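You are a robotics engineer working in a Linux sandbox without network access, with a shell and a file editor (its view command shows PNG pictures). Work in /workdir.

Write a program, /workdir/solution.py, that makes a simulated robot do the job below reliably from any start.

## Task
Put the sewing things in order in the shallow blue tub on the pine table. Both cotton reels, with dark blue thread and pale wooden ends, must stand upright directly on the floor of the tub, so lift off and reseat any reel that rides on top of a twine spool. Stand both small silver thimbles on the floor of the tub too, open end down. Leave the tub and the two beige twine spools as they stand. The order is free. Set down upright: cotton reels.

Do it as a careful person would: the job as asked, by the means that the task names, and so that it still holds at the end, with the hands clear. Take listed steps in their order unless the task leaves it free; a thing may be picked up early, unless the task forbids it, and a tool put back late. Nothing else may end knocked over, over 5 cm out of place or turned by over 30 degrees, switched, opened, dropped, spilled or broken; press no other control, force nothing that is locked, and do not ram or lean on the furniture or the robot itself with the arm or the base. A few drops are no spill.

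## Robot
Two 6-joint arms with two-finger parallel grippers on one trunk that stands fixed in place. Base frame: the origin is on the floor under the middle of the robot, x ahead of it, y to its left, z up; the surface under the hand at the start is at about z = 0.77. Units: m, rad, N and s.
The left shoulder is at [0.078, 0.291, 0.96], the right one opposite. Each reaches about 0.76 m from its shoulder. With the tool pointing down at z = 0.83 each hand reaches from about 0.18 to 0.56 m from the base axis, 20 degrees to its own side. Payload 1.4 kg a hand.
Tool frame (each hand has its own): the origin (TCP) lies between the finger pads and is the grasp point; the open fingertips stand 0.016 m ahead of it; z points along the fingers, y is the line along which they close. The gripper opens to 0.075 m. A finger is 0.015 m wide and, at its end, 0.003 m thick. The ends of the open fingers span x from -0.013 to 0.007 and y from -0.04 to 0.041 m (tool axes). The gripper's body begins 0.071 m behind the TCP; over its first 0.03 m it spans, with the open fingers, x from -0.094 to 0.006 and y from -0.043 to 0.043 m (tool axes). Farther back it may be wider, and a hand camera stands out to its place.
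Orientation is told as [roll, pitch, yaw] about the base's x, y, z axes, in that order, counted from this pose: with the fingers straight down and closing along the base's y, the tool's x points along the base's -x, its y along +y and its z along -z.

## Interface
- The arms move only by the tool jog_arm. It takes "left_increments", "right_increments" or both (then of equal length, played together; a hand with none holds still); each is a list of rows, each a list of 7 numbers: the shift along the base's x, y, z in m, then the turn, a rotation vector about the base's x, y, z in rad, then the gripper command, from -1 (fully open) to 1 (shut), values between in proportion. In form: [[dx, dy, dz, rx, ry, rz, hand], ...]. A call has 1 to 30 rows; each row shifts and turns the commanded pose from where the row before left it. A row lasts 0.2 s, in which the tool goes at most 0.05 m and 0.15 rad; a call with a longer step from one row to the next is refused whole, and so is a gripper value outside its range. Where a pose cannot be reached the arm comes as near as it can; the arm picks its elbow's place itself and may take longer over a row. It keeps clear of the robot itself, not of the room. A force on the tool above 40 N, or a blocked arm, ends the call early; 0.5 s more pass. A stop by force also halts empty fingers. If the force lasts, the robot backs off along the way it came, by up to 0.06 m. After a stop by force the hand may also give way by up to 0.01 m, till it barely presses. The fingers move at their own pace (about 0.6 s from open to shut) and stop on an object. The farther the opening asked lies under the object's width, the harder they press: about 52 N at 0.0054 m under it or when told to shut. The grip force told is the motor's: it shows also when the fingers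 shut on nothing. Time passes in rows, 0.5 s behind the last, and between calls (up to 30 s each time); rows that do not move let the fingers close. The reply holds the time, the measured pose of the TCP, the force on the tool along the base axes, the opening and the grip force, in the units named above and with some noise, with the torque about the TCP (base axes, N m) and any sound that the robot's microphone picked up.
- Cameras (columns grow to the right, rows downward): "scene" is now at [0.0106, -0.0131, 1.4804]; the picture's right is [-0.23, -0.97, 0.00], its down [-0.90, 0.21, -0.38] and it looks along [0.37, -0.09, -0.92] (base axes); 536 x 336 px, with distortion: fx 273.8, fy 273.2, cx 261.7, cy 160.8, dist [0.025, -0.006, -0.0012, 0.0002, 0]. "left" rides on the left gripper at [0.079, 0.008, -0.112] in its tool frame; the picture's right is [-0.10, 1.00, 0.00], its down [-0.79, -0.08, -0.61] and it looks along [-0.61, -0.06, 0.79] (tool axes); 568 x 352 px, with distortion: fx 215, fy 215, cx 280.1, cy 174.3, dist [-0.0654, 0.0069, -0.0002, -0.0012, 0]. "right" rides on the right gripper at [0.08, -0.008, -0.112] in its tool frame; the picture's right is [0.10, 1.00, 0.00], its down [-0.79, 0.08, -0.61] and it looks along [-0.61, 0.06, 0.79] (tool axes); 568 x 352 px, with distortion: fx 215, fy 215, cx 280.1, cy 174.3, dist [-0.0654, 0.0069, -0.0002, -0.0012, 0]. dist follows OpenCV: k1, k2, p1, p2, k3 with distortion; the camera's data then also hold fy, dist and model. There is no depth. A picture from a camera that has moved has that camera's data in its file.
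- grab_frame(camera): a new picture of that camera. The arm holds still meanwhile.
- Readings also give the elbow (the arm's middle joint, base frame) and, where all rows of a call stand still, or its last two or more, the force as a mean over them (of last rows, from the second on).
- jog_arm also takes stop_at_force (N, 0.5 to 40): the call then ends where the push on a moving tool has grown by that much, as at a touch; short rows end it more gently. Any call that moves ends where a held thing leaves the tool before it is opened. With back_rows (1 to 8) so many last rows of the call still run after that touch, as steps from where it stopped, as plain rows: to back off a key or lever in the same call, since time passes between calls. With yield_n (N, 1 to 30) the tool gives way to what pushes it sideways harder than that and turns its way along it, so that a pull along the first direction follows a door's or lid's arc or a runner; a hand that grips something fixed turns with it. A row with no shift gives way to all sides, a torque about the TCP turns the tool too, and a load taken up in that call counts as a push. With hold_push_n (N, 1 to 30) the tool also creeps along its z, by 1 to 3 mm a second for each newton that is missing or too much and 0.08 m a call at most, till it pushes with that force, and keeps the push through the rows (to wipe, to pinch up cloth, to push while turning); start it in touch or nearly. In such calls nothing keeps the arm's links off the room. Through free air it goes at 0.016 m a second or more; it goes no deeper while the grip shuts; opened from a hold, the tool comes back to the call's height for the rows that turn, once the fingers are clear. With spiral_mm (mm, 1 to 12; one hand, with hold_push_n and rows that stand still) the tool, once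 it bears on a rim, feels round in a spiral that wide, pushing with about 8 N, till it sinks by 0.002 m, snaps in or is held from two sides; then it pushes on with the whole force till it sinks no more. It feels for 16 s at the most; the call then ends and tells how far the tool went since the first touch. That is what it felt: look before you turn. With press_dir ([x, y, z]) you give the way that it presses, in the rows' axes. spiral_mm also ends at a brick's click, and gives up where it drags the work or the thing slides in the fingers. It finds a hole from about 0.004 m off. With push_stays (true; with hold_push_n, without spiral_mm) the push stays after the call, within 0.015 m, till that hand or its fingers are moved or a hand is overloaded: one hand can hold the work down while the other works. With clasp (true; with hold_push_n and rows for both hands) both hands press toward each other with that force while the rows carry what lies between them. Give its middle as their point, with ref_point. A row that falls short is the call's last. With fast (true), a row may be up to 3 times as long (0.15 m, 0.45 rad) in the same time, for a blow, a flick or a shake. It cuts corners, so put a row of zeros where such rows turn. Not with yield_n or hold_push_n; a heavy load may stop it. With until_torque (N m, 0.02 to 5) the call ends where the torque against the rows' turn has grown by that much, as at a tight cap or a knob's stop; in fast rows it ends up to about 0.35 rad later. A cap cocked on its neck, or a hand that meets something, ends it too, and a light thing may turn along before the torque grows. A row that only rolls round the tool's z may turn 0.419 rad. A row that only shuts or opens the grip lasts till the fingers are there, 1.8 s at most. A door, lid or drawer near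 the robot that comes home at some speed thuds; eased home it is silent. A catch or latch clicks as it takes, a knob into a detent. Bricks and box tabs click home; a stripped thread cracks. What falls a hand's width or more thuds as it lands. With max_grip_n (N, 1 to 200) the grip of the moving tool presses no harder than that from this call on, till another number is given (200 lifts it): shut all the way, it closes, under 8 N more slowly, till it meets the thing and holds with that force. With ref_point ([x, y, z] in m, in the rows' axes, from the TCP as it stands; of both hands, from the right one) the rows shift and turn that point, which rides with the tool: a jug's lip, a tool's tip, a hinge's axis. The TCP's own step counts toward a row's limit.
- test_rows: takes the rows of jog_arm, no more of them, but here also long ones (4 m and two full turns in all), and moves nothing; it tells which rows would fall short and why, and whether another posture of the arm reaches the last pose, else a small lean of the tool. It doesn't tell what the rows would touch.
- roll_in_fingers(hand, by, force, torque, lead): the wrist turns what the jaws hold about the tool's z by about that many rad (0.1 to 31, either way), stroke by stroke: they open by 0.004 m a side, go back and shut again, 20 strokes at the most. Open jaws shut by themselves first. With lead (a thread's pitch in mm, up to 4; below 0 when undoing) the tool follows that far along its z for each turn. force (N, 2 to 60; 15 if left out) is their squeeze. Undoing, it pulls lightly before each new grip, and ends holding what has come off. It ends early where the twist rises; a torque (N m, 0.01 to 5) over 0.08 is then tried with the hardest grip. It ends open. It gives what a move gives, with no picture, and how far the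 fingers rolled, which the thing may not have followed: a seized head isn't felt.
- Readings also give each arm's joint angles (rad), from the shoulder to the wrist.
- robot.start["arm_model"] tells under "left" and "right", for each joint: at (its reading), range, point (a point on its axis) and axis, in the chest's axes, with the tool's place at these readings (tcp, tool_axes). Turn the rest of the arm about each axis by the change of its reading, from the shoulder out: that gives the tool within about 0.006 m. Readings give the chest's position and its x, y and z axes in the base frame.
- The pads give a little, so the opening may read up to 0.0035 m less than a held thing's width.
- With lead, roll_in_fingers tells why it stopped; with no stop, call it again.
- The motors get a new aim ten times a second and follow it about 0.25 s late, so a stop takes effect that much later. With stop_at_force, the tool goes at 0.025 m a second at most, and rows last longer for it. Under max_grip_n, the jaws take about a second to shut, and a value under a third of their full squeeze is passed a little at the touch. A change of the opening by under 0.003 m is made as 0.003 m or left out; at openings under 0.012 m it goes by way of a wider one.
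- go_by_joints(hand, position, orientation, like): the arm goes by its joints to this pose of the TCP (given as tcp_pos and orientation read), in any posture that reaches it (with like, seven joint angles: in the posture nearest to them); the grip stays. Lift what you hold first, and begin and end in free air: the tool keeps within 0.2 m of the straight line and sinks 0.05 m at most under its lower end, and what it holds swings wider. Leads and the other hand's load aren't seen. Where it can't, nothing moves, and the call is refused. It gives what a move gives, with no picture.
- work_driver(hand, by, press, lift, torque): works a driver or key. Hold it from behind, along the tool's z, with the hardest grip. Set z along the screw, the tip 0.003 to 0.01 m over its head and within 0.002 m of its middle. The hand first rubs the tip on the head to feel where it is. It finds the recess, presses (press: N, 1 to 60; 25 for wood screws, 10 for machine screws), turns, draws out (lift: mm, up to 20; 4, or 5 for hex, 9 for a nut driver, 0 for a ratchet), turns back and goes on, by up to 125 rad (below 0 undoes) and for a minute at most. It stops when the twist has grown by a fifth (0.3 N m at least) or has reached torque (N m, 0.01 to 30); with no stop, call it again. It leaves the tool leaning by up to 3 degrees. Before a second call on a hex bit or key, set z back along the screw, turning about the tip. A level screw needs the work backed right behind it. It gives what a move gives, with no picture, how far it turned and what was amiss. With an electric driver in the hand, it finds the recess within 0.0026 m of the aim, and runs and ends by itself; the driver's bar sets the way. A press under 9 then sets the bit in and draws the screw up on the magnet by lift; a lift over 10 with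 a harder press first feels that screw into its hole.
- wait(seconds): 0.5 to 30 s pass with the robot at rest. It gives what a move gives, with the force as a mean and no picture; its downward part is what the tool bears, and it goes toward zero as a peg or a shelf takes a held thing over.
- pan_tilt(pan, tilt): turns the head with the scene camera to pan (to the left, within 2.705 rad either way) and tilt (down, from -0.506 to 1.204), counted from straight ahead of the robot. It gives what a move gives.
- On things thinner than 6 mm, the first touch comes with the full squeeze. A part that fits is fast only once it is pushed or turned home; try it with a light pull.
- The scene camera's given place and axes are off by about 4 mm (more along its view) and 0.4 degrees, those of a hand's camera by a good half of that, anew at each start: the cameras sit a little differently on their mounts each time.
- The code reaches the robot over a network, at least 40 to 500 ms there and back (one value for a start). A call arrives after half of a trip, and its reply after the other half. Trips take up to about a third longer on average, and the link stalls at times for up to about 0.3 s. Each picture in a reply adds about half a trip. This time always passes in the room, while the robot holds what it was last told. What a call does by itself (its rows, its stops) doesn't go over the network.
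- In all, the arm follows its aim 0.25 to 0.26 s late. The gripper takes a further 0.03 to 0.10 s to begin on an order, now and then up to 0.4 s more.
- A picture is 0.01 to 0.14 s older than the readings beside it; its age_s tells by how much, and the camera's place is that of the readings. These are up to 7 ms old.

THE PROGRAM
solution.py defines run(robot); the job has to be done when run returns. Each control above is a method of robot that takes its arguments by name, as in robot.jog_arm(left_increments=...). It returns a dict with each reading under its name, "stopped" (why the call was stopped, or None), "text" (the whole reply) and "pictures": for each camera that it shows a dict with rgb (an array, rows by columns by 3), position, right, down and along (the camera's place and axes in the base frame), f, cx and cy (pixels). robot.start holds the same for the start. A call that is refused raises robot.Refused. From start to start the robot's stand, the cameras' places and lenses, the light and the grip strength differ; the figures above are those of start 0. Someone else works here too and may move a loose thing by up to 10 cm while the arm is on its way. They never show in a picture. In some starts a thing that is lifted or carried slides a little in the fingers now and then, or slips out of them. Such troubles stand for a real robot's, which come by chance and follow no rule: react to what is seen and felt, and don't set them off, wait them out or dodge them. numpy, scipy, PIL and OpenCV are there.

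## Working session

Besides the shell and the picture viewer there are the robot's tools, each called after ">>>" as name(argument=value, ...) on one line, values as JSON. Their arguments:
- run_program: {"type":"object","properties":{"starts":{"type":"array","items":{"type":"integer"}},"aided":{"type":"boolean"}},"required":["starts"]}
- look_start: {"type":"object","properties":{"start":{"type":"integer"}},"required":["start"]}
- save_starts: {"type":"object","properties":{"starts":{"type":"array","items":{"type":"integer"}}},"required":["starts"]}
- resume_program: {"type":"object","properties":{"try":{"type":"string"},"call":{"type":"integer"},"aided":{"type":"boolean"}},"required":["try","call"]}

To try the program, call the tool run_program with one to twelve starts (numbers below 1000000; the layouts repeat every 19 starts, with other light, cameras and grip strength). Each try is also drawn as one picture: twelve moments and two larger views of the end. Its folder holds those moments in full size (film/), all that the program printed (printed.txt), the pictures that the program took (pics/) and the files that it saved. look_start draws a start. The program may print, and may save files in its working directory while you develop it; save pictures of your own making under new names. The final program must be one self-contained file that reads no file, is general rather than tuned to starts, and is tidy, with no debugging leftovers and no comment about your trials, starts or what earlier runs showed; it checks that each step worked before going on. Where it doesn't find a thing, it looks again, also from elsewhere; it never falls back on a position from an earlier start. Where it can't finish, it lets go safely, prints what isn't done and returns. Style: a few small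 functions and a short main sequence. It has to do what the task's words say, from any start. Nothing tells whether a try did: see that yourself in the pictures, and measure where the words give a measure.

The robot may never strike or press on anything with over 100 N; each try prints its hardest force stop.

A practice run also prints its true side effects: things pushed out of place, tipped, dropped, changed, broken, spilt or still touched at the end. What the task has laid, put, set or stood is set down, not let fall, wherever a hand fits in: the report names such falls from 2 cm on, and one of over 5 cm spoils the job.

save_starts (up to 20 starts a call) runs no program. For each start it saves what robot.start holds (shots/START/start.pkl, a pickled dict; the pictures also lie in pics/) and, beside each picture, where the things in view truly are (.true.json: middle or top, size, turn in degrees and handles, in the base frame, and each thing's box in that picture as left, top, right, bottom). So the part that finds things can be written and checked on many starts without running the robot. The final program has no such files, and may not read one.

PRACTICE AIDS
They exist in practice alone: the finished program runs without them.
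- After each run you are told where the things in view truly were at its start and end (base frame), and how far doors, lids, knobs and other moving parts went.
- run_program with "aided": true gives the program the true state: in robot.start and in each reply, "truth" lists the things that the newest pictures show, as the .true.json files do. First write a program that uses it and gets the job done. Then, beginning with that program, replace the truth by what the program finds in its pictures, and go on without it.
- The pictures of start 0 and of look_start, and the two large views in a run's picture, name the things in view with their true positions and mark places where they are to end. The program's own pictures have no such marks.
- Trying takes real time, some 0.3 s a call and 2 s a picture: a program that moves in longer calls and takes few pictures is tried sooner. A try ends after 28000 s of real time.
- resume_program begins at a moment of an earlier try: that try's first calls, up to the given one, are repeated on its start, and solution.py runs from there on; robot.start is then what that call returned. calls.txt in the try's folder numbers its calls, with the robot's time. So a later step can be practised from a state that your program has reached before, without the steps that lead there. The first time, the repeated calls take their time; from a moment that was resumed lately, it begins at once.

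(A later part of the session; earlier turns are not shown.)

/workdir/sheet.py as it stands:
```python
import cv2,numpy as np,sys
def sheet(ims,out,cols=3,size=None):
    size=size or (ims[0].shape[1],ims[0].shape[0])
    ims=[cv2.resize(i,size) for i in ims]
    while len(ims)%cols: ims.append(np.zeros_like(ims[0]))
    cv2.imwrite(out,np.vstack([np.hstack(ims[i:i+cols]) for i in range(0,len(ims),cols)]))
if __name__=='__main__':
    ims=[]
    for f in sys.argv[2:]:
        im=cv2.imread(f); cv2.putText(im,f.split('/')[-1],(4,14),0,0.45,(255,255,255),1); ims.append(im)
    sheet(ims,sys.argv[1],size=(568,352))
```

View /workdir/view/a.png

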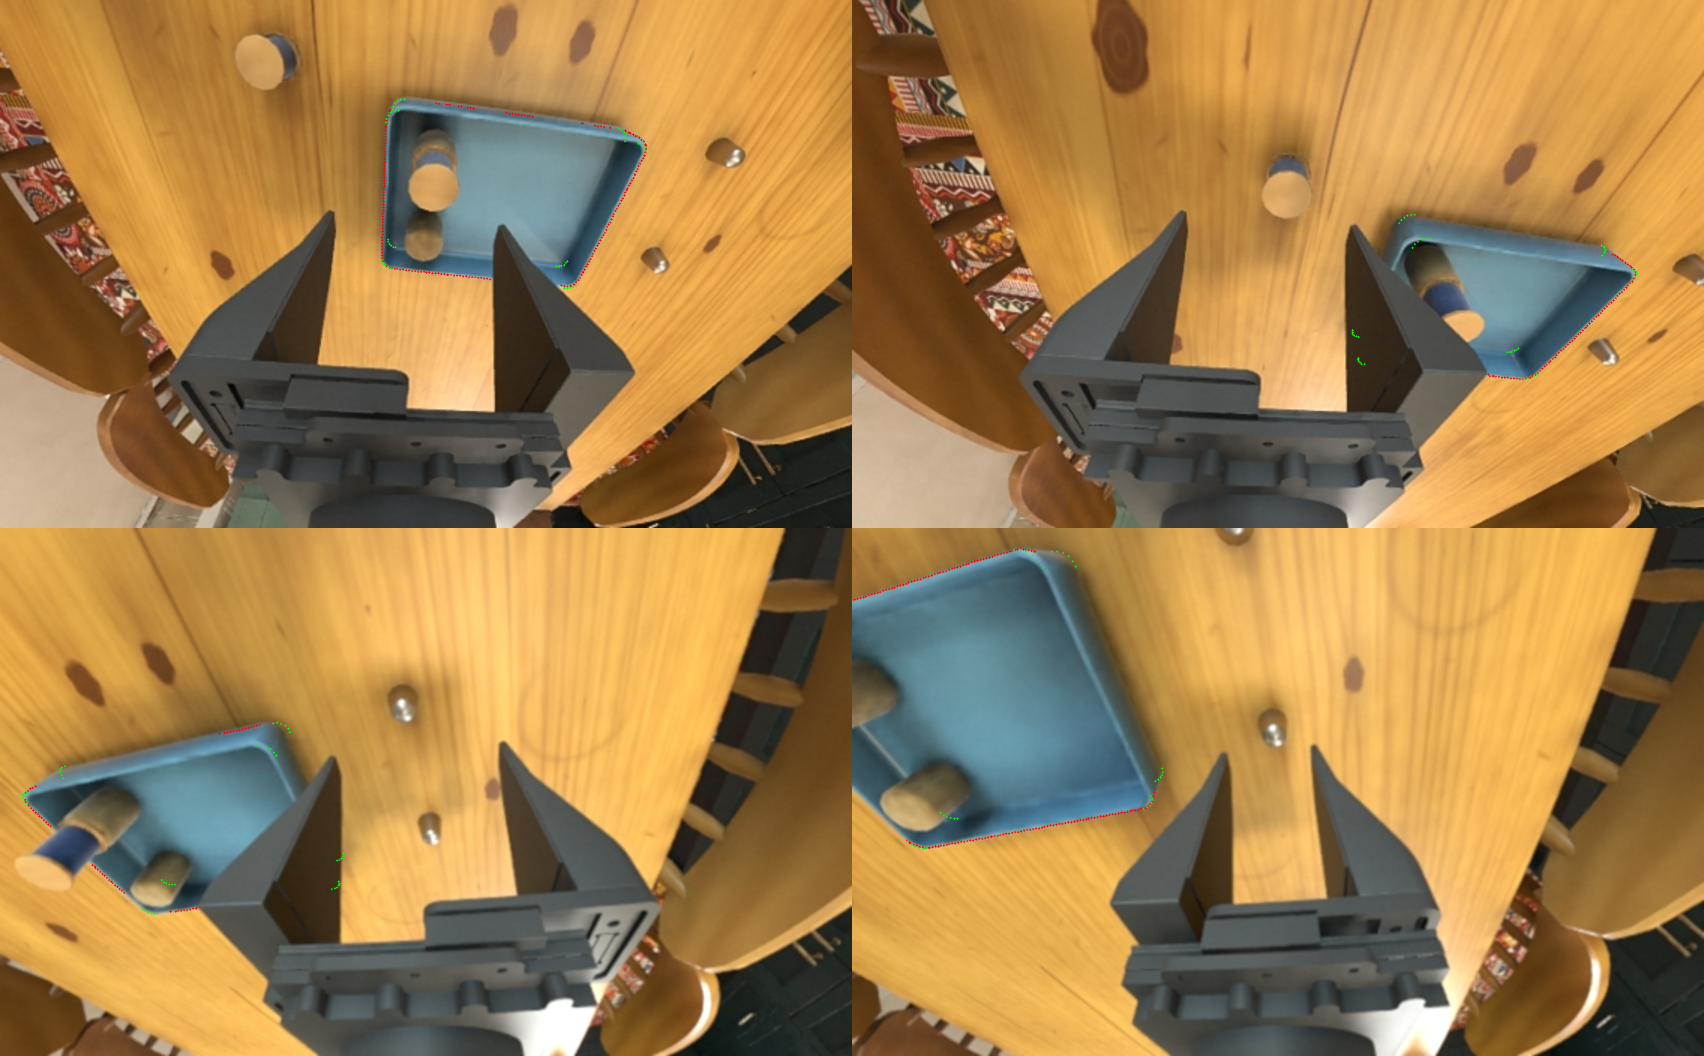

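```bash
cd /workdir; cat > kin.py <<'E'
import numpy as np, pickle
from scipy.spatial.transform import Rotation as Rot
from scipy.optimize import least_squares
M=pickle.load(open('/workdir/shots/0/start.pkl','rb'))['arm_model']
def fk(h,q,M=M):
    m=M[h]; p=np.array(m['tcp']); R=np.array(m['tool_axes']).T
    for i in range(6,-1,-1):
        a=np.array(m['axis'][i]);
        if not a.any(): continue
        D=Rot.from_rotvec(a/np.linalg.norm(a)*(q[i]-m['at'][i])).as_matrix(); c=np.array(m['point'][i])
        p=c+D@(p-c); R=D@R
    return p+[0,0,0.96],R
DOWN=np.diag([-1.,1,-1])
def ori(yaw,lean): return Rot.from_euler('yz',[-lean,yaw]).as_matrix()@DOWN
def ik(h,p,R):
    m=M[h]; idx=[0,1,3,4,5,6]; lo,hi=np.array(m['range'])[idx].T
    def res(x):
        q=np.zeros(7); q[idx]=x; P,A=fk(h,q); return np.r_[P-p,0.2*Rot.from_matrix(A@R.T).as_rotvec()]
    r=least_squares(res,np.clip(np.array(m['at'])[idx],lo+.01,hi-.01),bounds=(lo,hi))
    return r.x,np.linalg.norm(r.fun)
if __name__=='__main__':
    np.set_printoptions(suppress=True,precision=2)
    for lean in (-30,-20,-10,0,10,15,20,25,30,40,50):
        o=[]
        for z in (0.79,0.83,0.87,0.92):
            ok=[d for d in np.arange(0.2,0.75,0.01) if (lambda r:r[1]<1e-3 and r[0][3]<1.49)(ik('right',np.array([0.06+d,-0.3,z]),ori(0,np.radians(lean))))]
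            o.append((round(float(min(ok)),2),round(float(max(ok)),2)) if ok else None)
        print(lean,o)
E
python3 kin.py
cat > solution.py <<'E'
import numpy as np, pickle, time
from scipy.spatial.transform import Rotation as Rot
np.set_printoptions(suppress=True,precision=1,linewidth=160)
LOG=[]
def ori(yaw,lean): return Rot.from_euler('yz',[-lean,yaw])
def run(robot):
    st=robot.start
    cur=dict(st)
    cmd={h:[np.array(st[h+'_tcp_pos']),Rot.from_euler('xyz',st[h+'_orientation'])] for h in ('left','right')}
    def rec(tag,r):
        cur.update(r); LOG.append((tag,dict(cur))); return r
    def goto(h,p,R,g=-1,still=2,step=0.03):
        p=np.array(p,float); d=p-cmd[h][0]; rv=(R*cmd[h][1].inv()).as_rotvec()
        n=max(1,int(np.ceil(max(np.linalg.norm(d)/step,np.linalg.norm(rv)/0.12))))
        rows=[[*(d/n),*(rv/n),g]]*n+[[0,0,0,0,0,0,g]]*still
        r=rec('jog',robot.jog_arm(**{h+'_increments':[list(map(float,x)) for x in rows]}))
        cmd[h]=[p,R]
        print(h,'d',d*1000,'err mm',(r[h+'_tcp_pos']-p)*1000,'deg',np.degrees((Rot.from_euler('xyz',r[h+'_orientation'])*R.inv()).as_rotvec()),r[h+'_wrist_force'],r[h+'_finger_gap'],r['stopped'],'REACH' if 'reach' in r['text'] else '')
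    def snap(c,tag): return rec(tag,robot.grab_frame(camera=c))
    goto('left',[0.28,0.36,0.98],ori(0,0)); goto('right',[0.28,-0.36,0.98],ori(0,0))
    rec('pan',robot.pan_tilt(pan=0.0,tilt=1.05)); r=snap('scene','scene')
    tx,ty=[t for t in r['truth'] if t['name']=='tablet tub' and 'centre' in t][0]['centre'][:2]
    L=np.radians(20)
    for h,s in (('right',-1),('left',1)):
        def az(p): return np.arctan2(p[1]-s*0.3,p[0]-0.06)
        def go(p,k=1,g=-1): goto(h,p,ori(az(p)*k,L),g)
        p=np.array([tx+0.02,ty,0.91]); go(p); snap(h,'a')
        R=cmd[h][1]
        if h=='right':
          for ax in range(3):
            for sg in (1,1,1,1,-1,-1,-1,-1):
                p=p+np.eye(3)[ax]*sg*0.003; goto(h,p,R)
        for ax in range(3):
            for sg in (1,-1):
                goto(h,p+np.eye(3)[ax]*sg*0.025,R); goto(h,p,R); snap(h,f'back{ax}{sg}')
        go([tx+0.05,ty,0.87],0); snap(h,'b')
        go([tx,ty+0.03,0.87]); snap(h,'c')
        if h=='right':
            go([tx-0.032,ty-0.052,0.88]); snap(h,'stack')
            go([tx-0.08,ty-0.16,0.88]); snap(h,'reel_hi')
            go([tx-0.08,ty-0.16,0.84]); snap(h,'reel')
            go([tx-0.08,ty-0.16,0.84],0); snap(h,'reel0')
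        else:
            go([tx+0.03,ty+0.04,0.83],g=0); snap(h,'place')
            go([tx+0.03,ty+0.04,0.85],g=0)
            for x in (0.04,-0.06):
                go([tx+x,ty+0.16,0.87]); snap(h,'th_hi')
                go([tx+x,ty+0.16,0.825]); snap(h,'th')
                go([tx+x,ty+0.16,0.825],0); snap(h,'th0')
        goto(h,cmd[h][0]+[0,0,0.05],cmd[h][1])
        goto(h,[0.28,s*0.36,0.98],ori(0,0))
    goto('right',[0.33,-0.10,0.90],ori(0,0))
    goto('left',[0.33,0.07,0.88],ori(-1.57,0.5)); snap('left','side')
    goto('right',[0.33,-0.10,0.90],ori(0,0),g=1); snap('left','side')
    goto('right',[0.33,-0.12,0.90],ori(1.57,0),g=0); snap('left','front')
    pickle.dump(LOG,open('log.pkl','wb'))
E
```

```text
-30 [(0.2, 0.33), (0.2, 0.31), (0.2, 0.28), (0.2, 0.21)]
-20 [(0.2, 0.39), (0.2, 0.37), (0.2, 0.34), (0.2, 0.29)]
-10 [(0.2, 0.44), (0.2, 0.43), (0.2, 0.4), (0.2, 0.36)]
0 [(0.2, 0.48), (0.2, 0.47), (0.2, 0.46), (0.2, 0.43)]
10 [(0.2, 0.53), (0.2, 0.52), (0.2, 0.51), (0.2, 0.49)]
15 [(0.2, 0.55), (0.2, 0.54), (0.2, 0.53), (0.2, 0.51)]
20 [(0.2, 0.57), (0.2, 0.56), (0.2, 0.55), (0.2, 0.53)]
25 [(0.2, 0.59), (0.2, 0.58), (0.2, 0.57), (0.2, 0.56)]
30 [(0.2, 0.61), (0.2, 0.61), (0.2, 0.6), (0.2, 0.58)]
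40 [(0.22, 0.65), (0.2, 0.65), (0.2, 0.64), (0.2, 0.62)]
50 [(0.26, 0.69), (0.24, 0.69), (0.2, 0.68), (0.2, 0.67)]
```

>>> run_program(starts=[2], aided=true)

```text
start 2: the program crashed; ended at 6 s after 4 calls; force stops 0; side effects: none; picture: runs/003_start2/film.png
truly, at the start (base frame, m): cotton reel middle [0.468, -0.062, 0.826], turned 90.0 degrees; tablet tub top [0.5, -0.01, 0.774], turned 90.0 degrees; cotton reel middle [0.42, -0.17, 0.786], turned 90.0 degrees; thimble middle [0.44, 0.15, 0.781], turned 90.0 degrees; thimble middle [0.54, 0.15, 0.781], turned 90.0 degrees; tablet tub middle [0.5, -0.01, 0.785], turned 90.0 degrees; twine spool middle [0.468, -0.062, 0.792], turned 90.0 degrees; twine spool middle [0.532, -0.062, 0.792], turned 90.0 degrees
truly, at the end (base frame, m): cotton reel middle [0.468, -0.062, 0.826], turned 90.0 degrees; tablet tub top [0.5, -0.01, 0.774], turned 90.0 degrees; cotton reel middle [0.42, -0.17, 0.786], turned 90.0 degrees; thimble middle [0.44, 0.15, 0.781], turned 90.0 degrees; thimble middle [0.54, 0.15, 0.781], turned 90.0 degrees; twine spool middle [0.468, -0.062, 0.792], turned 90.0 degrees; twine spool middle [0.532, -0.062, 0.792], turned 90.0 degrees
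left d [-25.8 228.5  12.2] err mm [-1.1  0.2 -3.3] deg [0.2 0.7 0.1] [0.4, -0.4, -1.6] 0.0751 None 
right d [ 14.3  95.7 -33.1] err mm [-0.8 -0.7 -0.3] deg [ 0.2  0.5 -0. ] [1.6, -1.7, 1.3] 0.0751 None 
Traceback (most recent call last):
  File "solution.py", line 22, in run
    tx,ty=[t for t in r['truth'] if t['name']=='tablet tub' and 'centre' in t][0]['centre'][:2]
          ~~~~~~~~~~~~~~~~~~~~~~~~~~~~~~~~~~~~~~~~~~~~~~~~~~~~~~~~~~~~~~~~~~~~^^^
IndexError: list index out of range
```

```bash
cd /workdir; ls runs/003_start2/pics; cat runs/003_start2/pics/00[1-9]*scene.json
```

```text
000_left.json
000_left.png
000_right.json
000_right.png
000_scene.json
000_scene.png
005_scene.json
005_scene.png
{"position": [0.021, -0.0001, 1.4882], "right": [-0.001, -1.0, 0.0], "down": [-0.8681, 0.0009, -0.4964], "along": [0.4964, -0.0005, -0.8681], "f": 277.8, "cx": 261.7, "cy": 160.8, "fy": 277.1, "dist": [0.025, -0.006, -0.0012, 0.0002, 0], "model": "radial", "age_s": 0.048}
```

View /workdir/runs/003_start2/film.png

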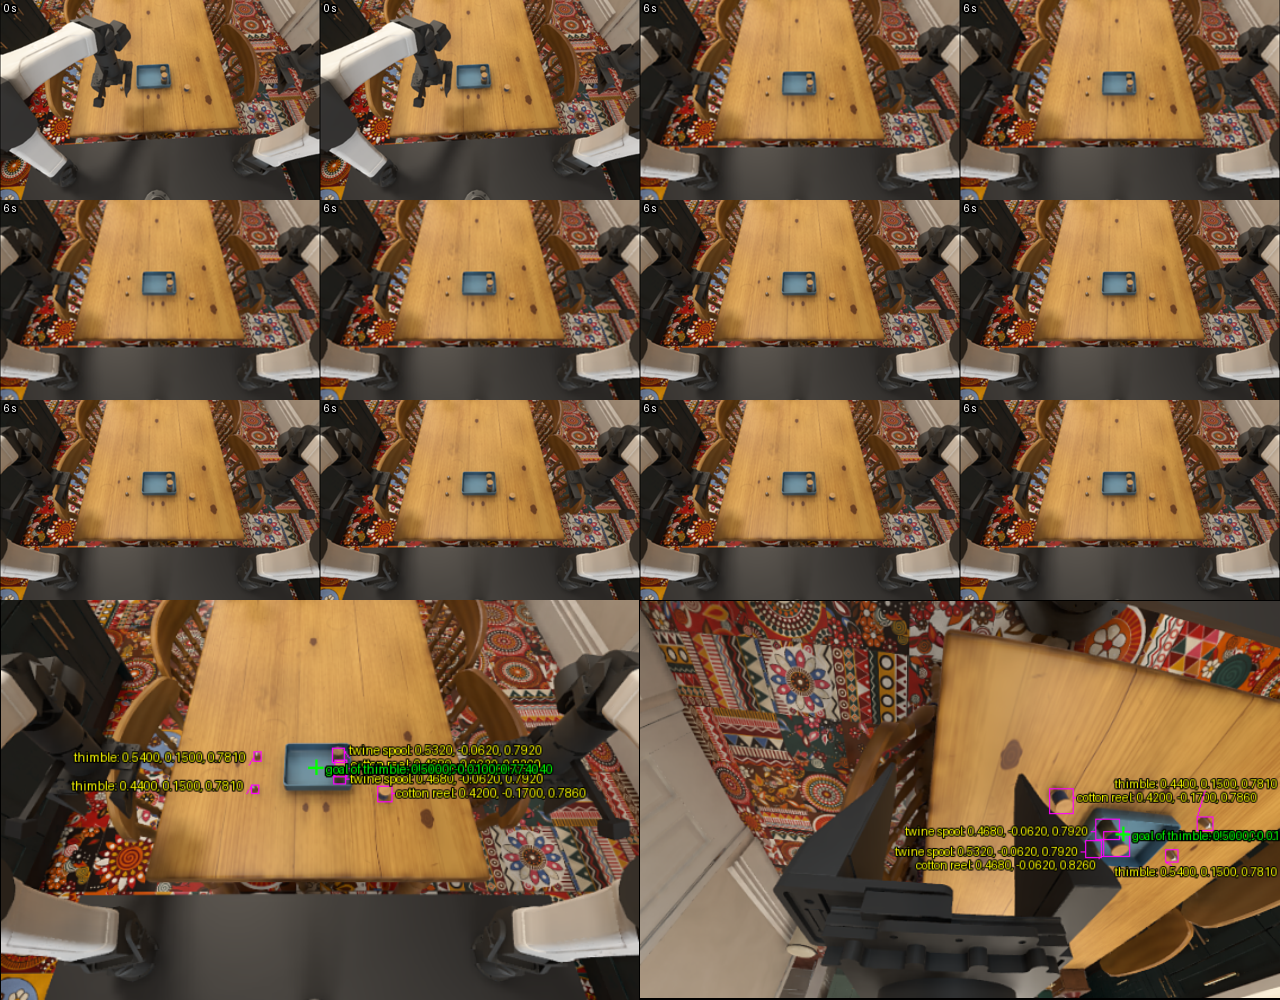

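```bash
cd /workdir; sed -i "s/ and 'centre' in t\]\[0\]\['centre'\]/ and 'top' in t][0]['top']/" solution.py; grep -n "tx,ty=" solution.py
```

```text
22:    tx,ty=[t for t in r['truth'] if t['name']=='tablet tub' and 'top' in t][0]['top'][:2]
```

>>> run_program(starts=[2], aided=true)

```text
start 2: the program ran to its end; ended at 132 s after 110 calls; force stops 0; side effects: none; picture: runs/004_start2/film.png
truly, at the start (base frame, m): cotton reel middle [0.468, -0.062, 0.826], turned 90.0 degrees; tablet tub top [0.5, -0.01, 0.774], turned 90.0 degrees; cotton reel middle [0.42, -0.17, 0.786], turned 90.0 degrees; thimble middle [0.44, 0.15, 0.781], turned 90.0 degrees; thimble middle [0.54, 0.15, 0.781], turned 90.0 degrees; tablet tub middle [0.5, -0.01, 0.785], turned 90.0 degrees; twine spool middle [0.468, -0.062, 0.792], turned 90.0 degrees; twine spool middle [0.532, -0.062, 0.792], turned 90.0 degrees
truly, at the end (base frame, m): cotton reel middle [0.468, -0.062, 0.826], turned 90.0 degrees; tablet tub top [0.5, -0.01, 0.774], turned 90.0 degrees; cotton reel middle [0.374, -0.189, 0.786], turned 90.0 degrees; thimble middle [0.44, 0.15, 0.781], turned 90.0 degrees; thimble middle [0.54, 0.15, 0.781], turned 90.0 degrees; twine spool middle [0.468, -0.062, 0.792], turned 90.0 degrees; tablet tub middle [0.5, -0.01, 0.785], turned 90.0 degrees; twine spool middle [0.532, -0.062, 0.792], turned 90.0 degrees
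e 
left d [25.  0.  0.] err mm [-35.9  17.4  11.3] deg [-0.2  0.1  1.8] [-6.4, 3.7, -1.5] 0.0751 None 
left d [ 0. 25.  0.] err mm [-36.2  19.9  -6.4] deg [1.3 2.  2. ] [6.6, -4.0, 0.7] 0.0751 None 
left d [  0. -25.   0.] err mm [-34.4  19.2   9. ] deg [-0.3  0.3  1.4] [-6.6, 5.9, -2.3] 0.0751 None 
left d [  0. -25.   0.] err mm [-37.1  18.7   7.4] deg [-0.1  0.8  1.3] [-4.9, 4.4, -1.4] 0.0751 None 
left d [ 0. 25.  0.] err mm [-39.3  18.3  -4.9] deg [1.1 1.8 1.9] [7.4, -5.3, 1.5] 0.0751 None 
left d [ 0.  0. 25.] err mm [-35.7  17.4  10.3] deg [-0.3 -0.   1.8] [-5.0, 3.0, -0.8] 0.0751 None 
left d [  0.   0. -25.] err mm [-35.6  18.9   1.3] deg [0.7 1.3 1.9] [1.7, -3.1, 0.9] 0.0751 None 
left d [  0.   0. -25.] err mm [-35.4  18.2  -1.9] deg [0.8 1.4 1.9] [3.4, -1.9, 0.5] 0.0751 None 
left d [ 0.  0. 25.] err mm [-34.2  20.3   1.2] deg [0.6 1.2 1.9] [-4.1, 3.1, -3.3] 0.0751 None 
left d [ 30.   0. -40.] err mm [-36.   17.4   7.7] deg [-0.7  0.5  1. ] [-9.8, 7.2, -1.2] 0.0751 None 
left d [-50.  30.   0.] err mm [-36.6  19.7  -2.6] deg [0.7 1.4 2. ] [4.6, -3.6, 0.3] 0.0751 None 
left d [ 30.  10. -40.] err mm [-34.8  20.    6.4] deg [0.1 0.6 1.7] [-1.5, 0.1, 1.1] 0.0381 None 
left d [ 0.  0. 20.] err mm [-37.3  20.3  -5.5] deg [0.6 1.4 1.6] [-3.7, 0.2, -2.4] 0.0381 None 
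left d [ 10. 120.  20.] err mm [-33.8  19.   -2.5] deg [0.  1.4 1.8] [4.6, -2.5, -0.4] 0.0751 None 
left d [  0.   0. -45.] err mm [-32.   17.1  11.9] deg [-0.4  0.1  1.7] [-0.4, -0.5, 2.1] 0.0751 None 
left d [0. 0. 0.] err mm [-34.3  18.6   7.7] deg [-0.7  0.5  1.3] [-3.5, 0.4, 0.9] 0.0751 None 
left d [-100.    0.   45.] err mm [-32.5  20.7   2.2] deg [0.3 0.9 2.1] [4.2, -1.2, 0.2] 0.0751 None 
left d [  0.   0. -45.] err mm [-33.5  19.5   9.3] deg [0.  0.3 2. ] [-0.8, -0.1, 2.0] 0.0751 None 
left d [0. 0. 0.] err mm [-35.   19.5   6. ] deg [-0.6  0.3  1.3] [-1.4, 0.2, 0.9] 0.0751 None 
left d [ 0.  0. 50.] err mm [-36.9  19.3   0.1] deg [-0.1  1.3  1.3] [0.9, 0.2, -2.0] 0.0751 None 
left d [-160.  210.  105.] err mm [-35.2  16.    3. ] deg [0.1 1.6 1.8] [-1.5, -0.5, -1.9] 0.0751 None 
right d [ 50. 260. -80.] err mm [-25.8  -9.9   1.3] deg [ 0.2  0.3 -0.7] [-2.8, -2.3, -1.7] 0.0751 None 
left d [  50. -290. -100.] err mm [-38.   24.8   3. ] deg [1.3 0.9 2. ] [-3.1, 0.9, -0.5] 0.0751 None 
right d [0. 0. 0.] err mm [-24.8  -9.4   0. ] deg [-0.1  0.2 -0.7] [-0.9, -1.0, 0.1] 0.0 None 
right d [  0. -20.   0.] err mm [-23.1  -7.5  -2.5] deg [-0.4  0.  -1. ] [3.1, 1.9, -0.3] 0.0381 None
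```

```bash
cd /workdir; head -60 runs/004_start2/printed.txt | cut -c1-130; python3 - <<'E'
import pickle,cv2
from sheet import sheet
L=pickle.load(open('runs/004_start2/log.pkl','rb'))
ims=[]
for tag,r in L:
    if 'reach' in r['text']: print([l for l in r['text'].split('\n') if 'reach' in l])
    if tag not in('jog','pan','scene') and not tag.startswith('back'):
        for c,p in r['pictures'].items():
            im=p['rgb'][...,::-1].copy(); cv2.putText(im,c+' '+tag,(4,14),0,0.45,(255,255,255),1); ims.append(im)
print(len(ims))
sheet([ims[i] for i in (0,1,3,4,5,7,10,11,12,14,16,17)],'view/a.png',3)
sheet(ims[-3:],'view/b.png',2,(852,528))
E
```

```text
left d [-25.8 228.5  12.2] err mm [-1.1  0.3 -2.9] deg [0.2 0.6 0.2] [-0.1, -0.2, -1.6] 0.0751 None 
right d [ 14.3  95.7 -33.1] err mm [-1.3 -0.8 -1. ] deg [ 0.2  0.5 -0. ] [1.7, -1.7, 1.3] 0.0751 None 
right d [240. 350. -70.] err mm [-0.8 -5.  10. ] deg [ 0.9 -0.7 -0.8] [-1.2, -1.1, 0.8] 0.0751 None REACH
right d [3. 0. 0.] err mm [-5.9 -7.5 -0.8] deg [ 0.   0.5 -0.7] [2.7, 0.9, 0.2] 0.0751 None 
right d [3. 0. 0.] err mm [-8.9 -7.5 -0.8] deg [ 0.   0.5 -0.7] [1.8, 0.9, 0.1] 0.0751 None REACH
right d [3. 0. 0.] err mm [-10.5  -7.6   2.3] deg [ 0.2  0.1 -0.6] [-0.7, -0.6, 0.9] 0.0751 None 
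right d [3. 0. 0.] err mm [-13.5  -7.6   2.3] deg [ 0.2  0.1 -0.6] [0.0, -1.0, -0.1] 0.0751 None REACH
right d [-3.  0.  0.] err mm [-15.2  -9.7 -11.9] deg [-0.7  1.6 -0.6] [3.7, 1.7, -0.9] 0.0751 None 
right d [-3.  0.  0.] err mm [-13.7  -9.6  -6. ] deg [-0.3  0.9 -0.5] [4.5, 2.3, 0.0] 0.0751 None 
right d [-3.  0.  0.] err mm [-13.2 -10.6  -9.2] deg [-0.4  1.2 -0.6] [7.1, 3.7, 1.5] 0.0751 None 
right d [-3.  0.  0.] err mm [-13.7 -10.8  -8.5] deg [-0.4  1.2 -0.3] [6.9, 2.5, 1.1] 0.0751 None 
right d [0. 3. 0.] err mm [-12.9 -10.7  -1.7] deg [ 0.   0.5 -0.3] [-1.8, -1.8, -1.1] 0.0751 None 
right d [0. 3. 0.] err mm [-11.9 -10.1   3.3] deg [ 0.4 -0.1 -0.3] [-5.2, -3.7, -1.2] 0.0751 None 
right d [0. 3. 0.] err mm [-12.2 -10.5   3.3] deg [ 0.4 -0.1 -0.3] [-6.0, -4.9, -1.1] 0.0751 None 
right d [0. 3. 0.] err mm [-12.4  -9.6   2.9] deg [ 0.4 -0.2 -0.3] [-4.8, -2.7, -0.8] 0.0751 None 
right d [ 0. -3.  0.] err mm [-13.6  -8.4  -2.5] deg [ 0.1  0.4 -0.3] [3.1, 1.5, -0.6] 0.0751 None 
right d [ 0. -3.  0.] err mm [-15.4  -7.9  -9.3] deg [-0.3  1.1 -0.4] [5.5, 3.7, 1.1] 0.0751 None 
right d [ 0. -3.  0.] err mm [-15.8  -6.6  -8.6] deg [-0.5  1.1 -0.4] [7.1, 3.8, 1.1] 0.0751 None 
right d [ 0. -3.  0.] err mm [-15.4  -6.3  -7.8] deg [-0.5  1.1 -0.4] [5.6, 5.3, 0.4] 0.0751 None 
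right d [0. 0. 3.] err mm [-15.6  -6.6  -9.6] deg [-0.5  1.1 -0.4] [-0.2, 0.5, -1.8] 0.0751 None 
right d [0. 0. 3.] err mm [-15.1  -6.5  -8. ] deg [-0.4  0.8 -0.4] [0.0, 1.5, -1.0] 0.0751 None 
right d [0. 0. 3.] err mm [-14.8  -6.2  -4.7] deg [-0.2  0.6 -0.4] [-1.7, -1.3, -1.4] 0.0751 None 
right d [0. 0. 3.] err mm [-15.4  -6.7  -5.5] deg [-0.2  0.6 -0.4] [-3.0, -1.7, -1.8] 0.0751 None 
right d [ 0.  0. -3.] err mm [-15.4  -6.7  -5.3] deg [-0.3  0.7 -0.4] [4.0, 2.9, 2.1] 0.0751 None 
right d [ 0.  0. -3.] err mm [-15.4  -7.   -5.1] deg [-0.4  0.8 -0.4] [3.6, 3.2, 1.3] 0.0751 None 
right d [ 0.  0. -3.] err mm [-16.1  -7.6  -8.6] deg [-0.5  1.  -0.4] [11.5, 7.6, 1.7] 0.0751 None 
right d [ 0.  0. -3.] err mm [-16.5  -8.1  -8.3] deg [-0.5  1.1 -0.4] [7.0, 4.3, 1.0] 0.0751 None 
right d [25.  0.  0.] err mm [-23.1  -7.    8.8] deg [ 0.5 -1.1 -0.5] [-2.7, -1.4, 1.4] 0.0751 None REACH
right d [-25.   0.   0.] err mm [-23.9 -11.8 -12.7] deg [-0.7  1.3 -0.5] [-1.9, -2.5, -2.4] 0.0751 None 
right d [-25.   0.   0.] err mm [-22.1  -9.   -5.4] deg [-0.1  0.6 -0.2] [6.9, 3.4, 0.9] 0.0751 None 
right d [25.  0.  0.] err mm [-26.2  -5.9   4.4] deg [ 0.3 -0.5 -0.3] [-7.8, -3.4, -1.6] 0.0751 None 
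right d [ 0. 25.  0.] err mm [-23.6 -11.1   2.5] deg [ 0.2  0.  -0.5] [-6.4, -6.2, -2.4] 0.0751 None 
right d [  0. -25.   0.] err mm [-24.9  -6.7 -10.1] deg [-1.   1.3 -0.4] [6.6, 5.0, 0.3] 0.0751 None 
right d [  0. -25.   0.] err mm [-21.4  -7.6  -4.3] deg [-0.7  0.5 -0.6] [6.0, 3.7, 1.3] 0.0751 None 
right d [ 0. 25.  0.] err mm [-20.5  -9.    5.7] deg [ 0.3 -0.4 -0.4] [-6.1, -5.1, -2.8] 0.0751 None 
right d [ 0.  0. 25.] err mm [-21.3  -7.    7.3] deg [ 0.3 -0.1 -0.4] [-4.8, -3.7, -2.5] 0.0751 None 
right d [  0.   0. -25.] err mm [-23.1  -7.3  -3.8] deg [-0.4  1.  -0.4] [7.6, 3.7, 1.1] 0.0751 None 
right d [  0.   0. -25.] err mm [-21.8  -6.5  -0.9] deg [-0.4  0.9 -0.4] [4.6, 2.2, 0.9] 0.0751 None 
right d [ 0.  0. 25.] err mm [-22.8  -7.1  -4.4] deg [-0.3  0.8 -0.4] [-0.2, 0.0, -1.1] 0.0751 None 
right d [ 30.   0. -40.] err mm [-25.5  -3.7   5.5] deg [ 0.8 -0.2  0.2] [-3.5, -1.1, -0.3] 0.0751 None 
right d [-50.  30.   0.] err mm [-21.7 -10.3  -8.7] deg [-0.8  0.9 -0.9] [5.7, 4.1, 0.4] 0.0751 None 
right d [-32. -82.  10.] err mm [-23.1  -6.6  -4.2] deg [-0.5  0.5 -0.4] [2.3, 1.7, -0.6] 0.0751 None 
right d [ -48. -108.    0.] err mm [-22.2  -6.5  -2.4] deg [-0.3  0.6 -0.3] [3.5, 2.1, -0.8] 0.0751 None 
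right d [  0.   0. -40.] err mm [-21.6  -7.2   4.2] deg [-0.1 -0.3 -0.5] [0.5, 1.0, 1.0] 0.0751 None 
right d [0. 0. 0.] err mm [-21.8  -8.6   2.4] deg [ 0.5 -0.4 -0.5] [-2.8, -1.5, 0.2] 0.0751 None 
right d [ 0.  0. 50.] err mm [-22.   -9.2  -5. ] deg [ 0.1  0.8 -0.4] [0.3, 0.2, -0.7] 0.0751 None 
right d [-140. -190.   90.] err mm [-21.7  -4.9  -5.8] deg [-0.1  0.5 -0.7] [-0.4, 2.0, -1.7] 0.0751 None 
left d [ 240. -370.  -70.] err mm [-11.2  18.3   9.3] deg [-0.4  0.5  2. ] [-2.1, 1.9, 0.1] 0.0751 None REACH
left d [25.  0.  0.] err mm [-35.1  17.5   7.2] deg [-0.4  0.5  2. ] [-1.9, 1.1, -0.1] 0.0751 None REACH
left d [-25.   0.   0.] err mm [-33.4  18.3  -5.6] deg [0.6 1.8 1.4] [6.9, -4.0, 0.6] 0.0751 None 
left d [-25.   0.   0.] err mm [-34.7  18.5  -4.1] deg [0.7 1.7 1.4] [5.9, -4.0, 1.9] 0.0751 None 
left d [25.  0.  0.] err mm [-35.9  17.4  11.3] deg [-0.2  0.1  1.8] [-6.4, 3.7, -1.5] 0.0751 None 
left d [ 0. 25.  0.] err mm [-36.2  19.9  -6.4] deg [1.3 2.  2. ] [6.6, -4.0, 0.7] 0.0751 None 
left d [  0. -25.   0.] err mm [-34.4  19.2   9. ] deg [-0.3  0.3  1.4] [-6.6, 5.9, -2.3] 0.0751 None 
left d [  0. -25.   0.] err mm [-37.1  18.7   7.4] deg [-0.1  0.8  1.3] [-4.9, 4.4, -1.4] 0.0751 None 
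left d [ 0. 25.  0.] err mm [-39.3  18.3  -4.9] deg [1.1 1.8 1.9] [7.4, -5.3, 1.5] 0.0751 None 
left d [ 0.  0. 25.] err mm [-35.7  17.4  10.3] deg [-0.3 -0.   1.8] [-5.0, 3.0, -0.8] 0.0751 None 
left d [  0.   0. -25.] err mm [-35.6  18.9   1.3] deg [0.7 1.3 1.9] [1.7, -3.1, 0.9] 0.0751 None 
left d [  0.   0. -25.] err mm [-35.4  18.2  -1.9] deg [0.8 1.4 1.9] [3.4, -1.9, 0.5] 0.0751 None 
left d [ 0.  0. 25.] err mm [-34.2  20.3   1.2] deg [0.6 1.2 1.9] [-4.1, 3.1, -3.3] 0.0751 None 
["right hand out of reach, approached as far as the arm can: row 15 (row 15: the arm can't take that pose from this posture; short by 0.008 m and 0.017 rad)"]
["right hand out of reach, approached as far as the arm can: row 1 (row 1: the arm can't take that pose from this posture; short by 0.005 m and 0.0 rad)"]
["right hand out of reach, approached as far as the arm can: row 1 (row 1: the arm can't take that pose from this posture; short by 0.004 m and 0.0 rad)"]
["right hand out of reach, approached as far as the arm can: row 1 (row 1: the arm can't take that pose from this posture; short by 0.01 m and 0.0 rad)"]
["left hand out of reach, approached as far as the arm can: row 15 (row 15: the arm can't take that pose from this posture; short by 0.023 m and 0.035 rad)"]
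["left hand out of reach, approached as far as the arm can: row 1 (row 1: the arm can't take that pose from this posture; short by 0.023 m and 0.0 rad)"]
20
```

View /workdir/view/a.png

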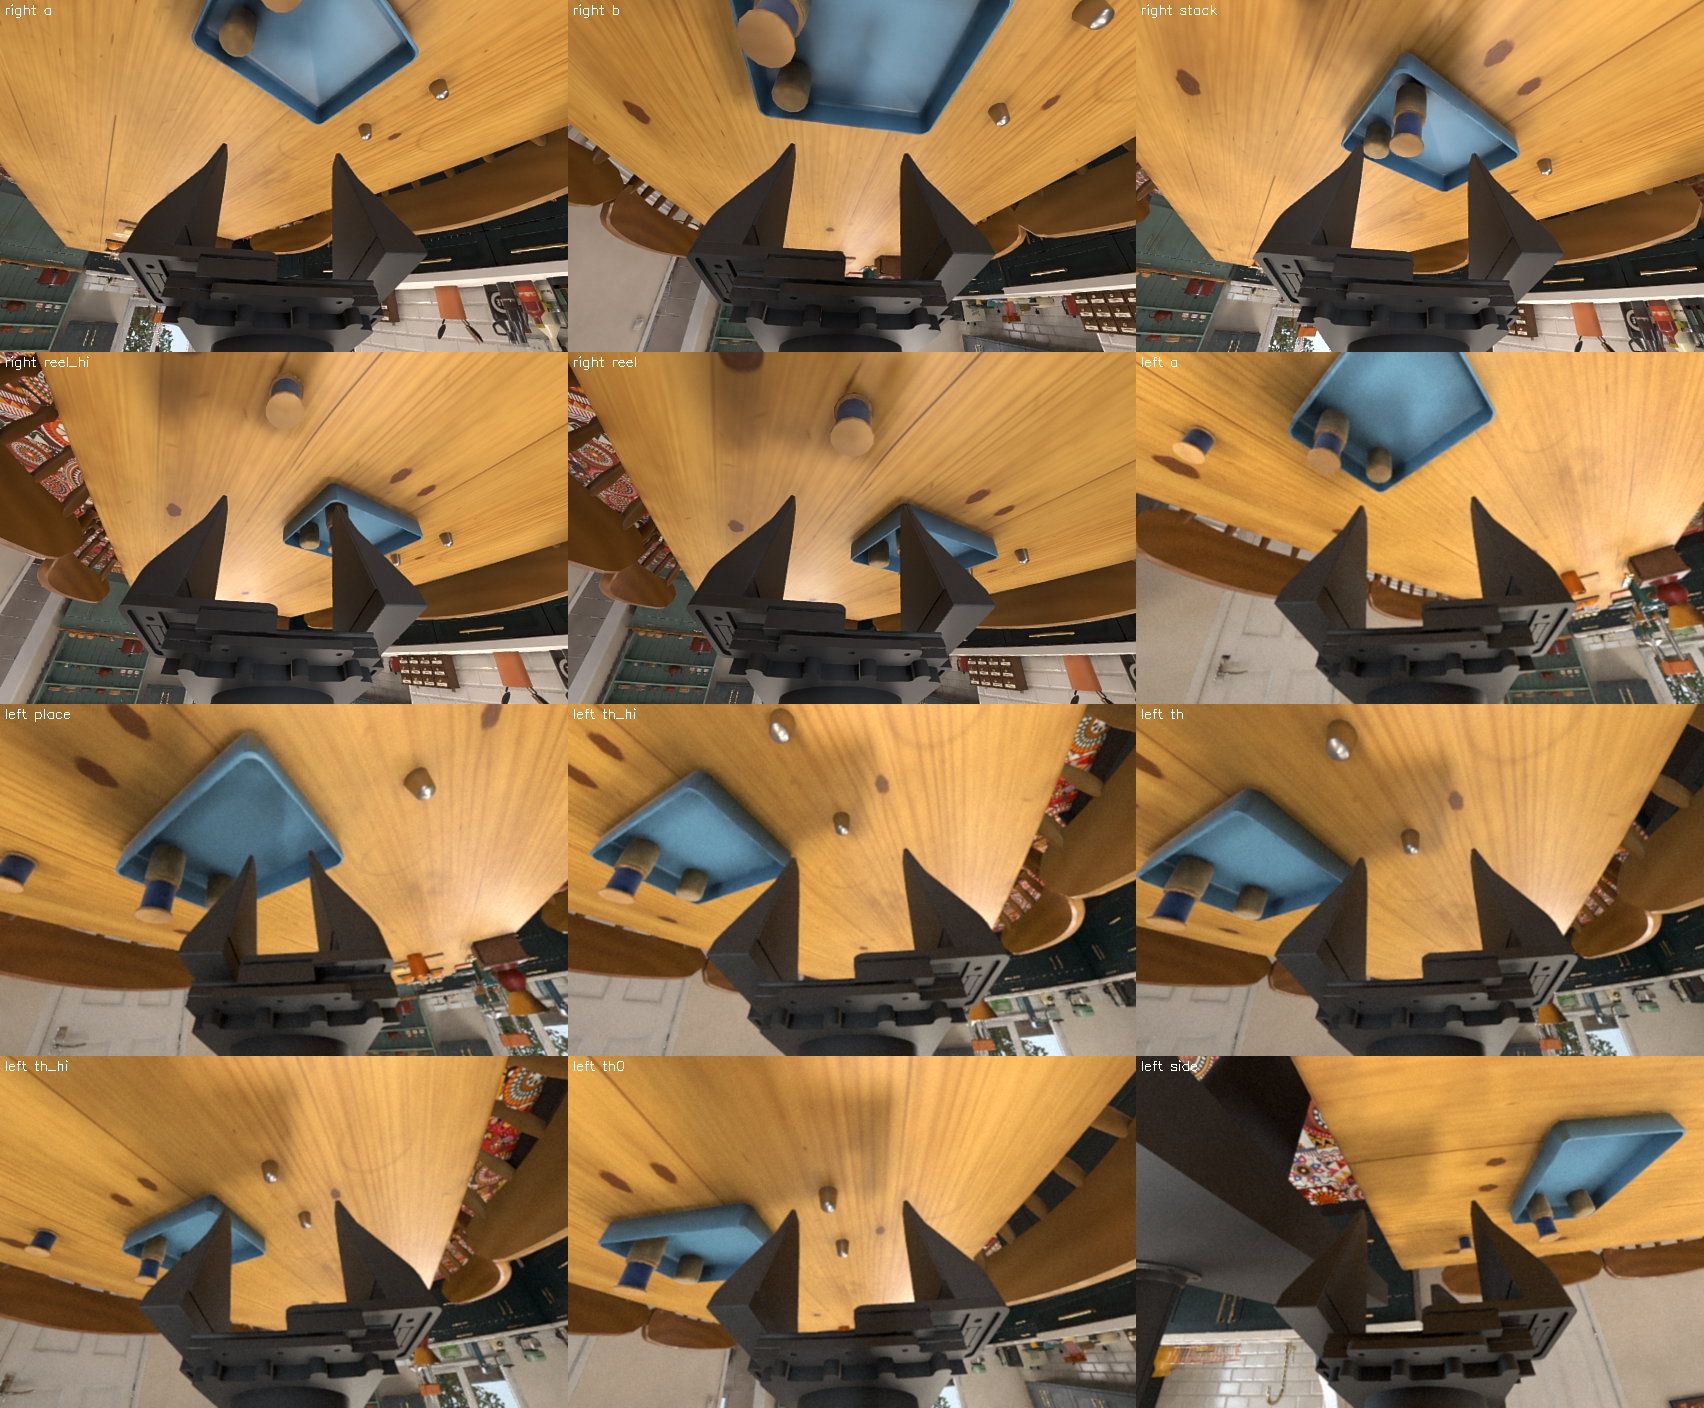

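```bash
cd /workdir; cat > solution.py <<'E'
import numpy as np, pickle, time
from scipy.spatial.transform import Rotation as Rot
np.set_printoptions(suppress=True,precision=1,linewidth=160)
LOG=[]
def ori(yaw,lean): return Rot.from_euler('yz',[-lean,yaw])
def run(robot):
    st=robot.start
    cur=dict(st)
    cmd={h:[np.array(st[h+'_tcp_pos']),Rot.from_euler('xyz',st[h+'_orientation'])] for h in ('left','right')}
    def rec(tag,r):
        cur.update(r); LOG.append((tag,dict(cur),{h:list(cmd[h]) for h in cmd})); return r
    def goto(h,p,R,g=-1,still=2,step=0.03,**kw):
        p=np.array(p,float); d=p-cmd[h][0]; rv=(R*cmd[h][1].inv()).as_rotvec()
        n=max(1,int(np.ceil(max(np.linalg.norm(d)/step,np.linalg.norm(rv)/0.12))))
        rows=[[*(d/n),*(rv/n),g]]*n+[[0,0,0,0,0,0,g]]*still
        cmd[h]=[p,R]
        r=rec('jog',robot.jog_arm(**{h+'_increments':[list(map(float,x)) for x in rows]},**kw))
    def snap(c,tag): return rec(tag,robot.grab_frame(camera=c))
    goto('left',[0.28,0.36,0.98],ori(0,0)); goto('right',[0.28,-0.36,0.98],ori(0,0))
    h='right'
    for p0,lean in (([0.47,-0.03,0.90],25),([0.37,-0.15,0.89],25)):
        p0=np.array(p0); az=np.arctan2(p0[1]+0.3,p0[0]-0.06); R=ori(az,np.radians(lean)); u=np.array([np.cos(az),np.sin(az),0]); v=np.array([-u[1],u[0],0]); z=np.array([0,0,1.])
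        p=p0; goto(h,p,R)
        for d,n,step in ((-z*0.01,2,0.01),(-z*0.004,3,0.01),(-z*0.002,5,0.01),(z*0.002,8,0.01),(z*0.02,1,0.01),(-z*0.03,1,0.003),(-z*0.003,3,0.001),(z*0.04,1,0.02),(-u*0.03,1,0.01),((u-z)*0.01,2,0.01),((u-z)*0.002,5,0.001),(v*0.002,5,0.01),(-v*0.002,5,0.01),(-u*0.002,5,0.001)):
            for i in range(n):
                p=p+d; goto(h,p,R,step=step)
        for i in range(3): rec('wait',robot.wait(seconds=1))
        goto(h,p+z*0.03,R)
    pickle.dump(LOG,open('log.pkl','wb'))
E
cat > t2.py <<'E'
import sys; from kin import *
np.set_printoptions(suppress=True,precision=0,linewidth=200,formatter={'float':lambda x:'%5.1f'%x})
L=pickle.load(open(sys.argv[1],'rb')); h='right'; prev=None
for tag,r,c in L[2:]:
    p,R=c[h]; q,e=ik(h,p,R.as_matrix()@DOWN); qm=np.array(r[h+'_joint angles'])[[0,1,3,4,5,6]]
    az=np.arctan2(p[1]+0.3,p[0]-0.06); A=Rot.from_euler('z',az).as_matrix(); pm=np.array(r[h+'_tcp_pos'])
    if prev: print(tag[0],'d',(p-prev[0])@A*1000,'mv',(pm-prev[3])@A*1000,'err',(pm-p)@A*1000,'dq',(q-prev[1])[:4]*1000,'qerr',(qm-q)*1000,'R' if 'reach' in r['text'] else '')
    prev=(p,q,qm,pm)
E
```

```text
(no output)
```

>>> run_program(starts=[3], aided=true)

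```text
start 3: the program ran to its end; ended at 157 s after 106 calls; force stops 0; side effects: none; picture: runs/005_start3/film.png
truly, at the start (base frame, m): cotton reel middle [0.418, -0.062, 0.826], turned 90.0 degrees; tablet tub top [0.45, -0.01, 0.774], turned 90.0 degrees; cotton reel middle [0.37, -0.17, 0.786], turned 90.0 degrees; thimble middle [0.39, 0.15, 0.781], turned 90.0 degrees; thimble middle [0.49, 0.15, 0.781], turned 90.0 degrees; twine spool middle [0.418, -0.062, 0.792], turned 90.0 degrees; twine spool middle [0.482, -0.062, 0.792], turned 90.0 degrees; tablet tub middle [0.45, -0.01, 0.785], turned 90.0 degrees
truly, at the end (base frame, m): cotton reel middle [0.418, -0.062, 0.826], turned 90.0 degrees; tablet tub top [0.45, -0.01, 0.774], turned 90.0 degrees; cotton reel middle [0.37, -0.17, 0.786], turned 90.0 degrees; thimble middle [0.39, 0.15, 0.781], turned 90.0 degrees; thimble middle [0.49, 0.15, 0.781], turned 90.0 degrees; twine spool middle [0.418, -0.062, 0.792], turned 90.0 degrees; twine spool middle [0.482, -0.062, 0.792], turned 90.0 degrees; tablet tub middle [0.45, -0.01, 0.785], turned 90.0 degrees
```

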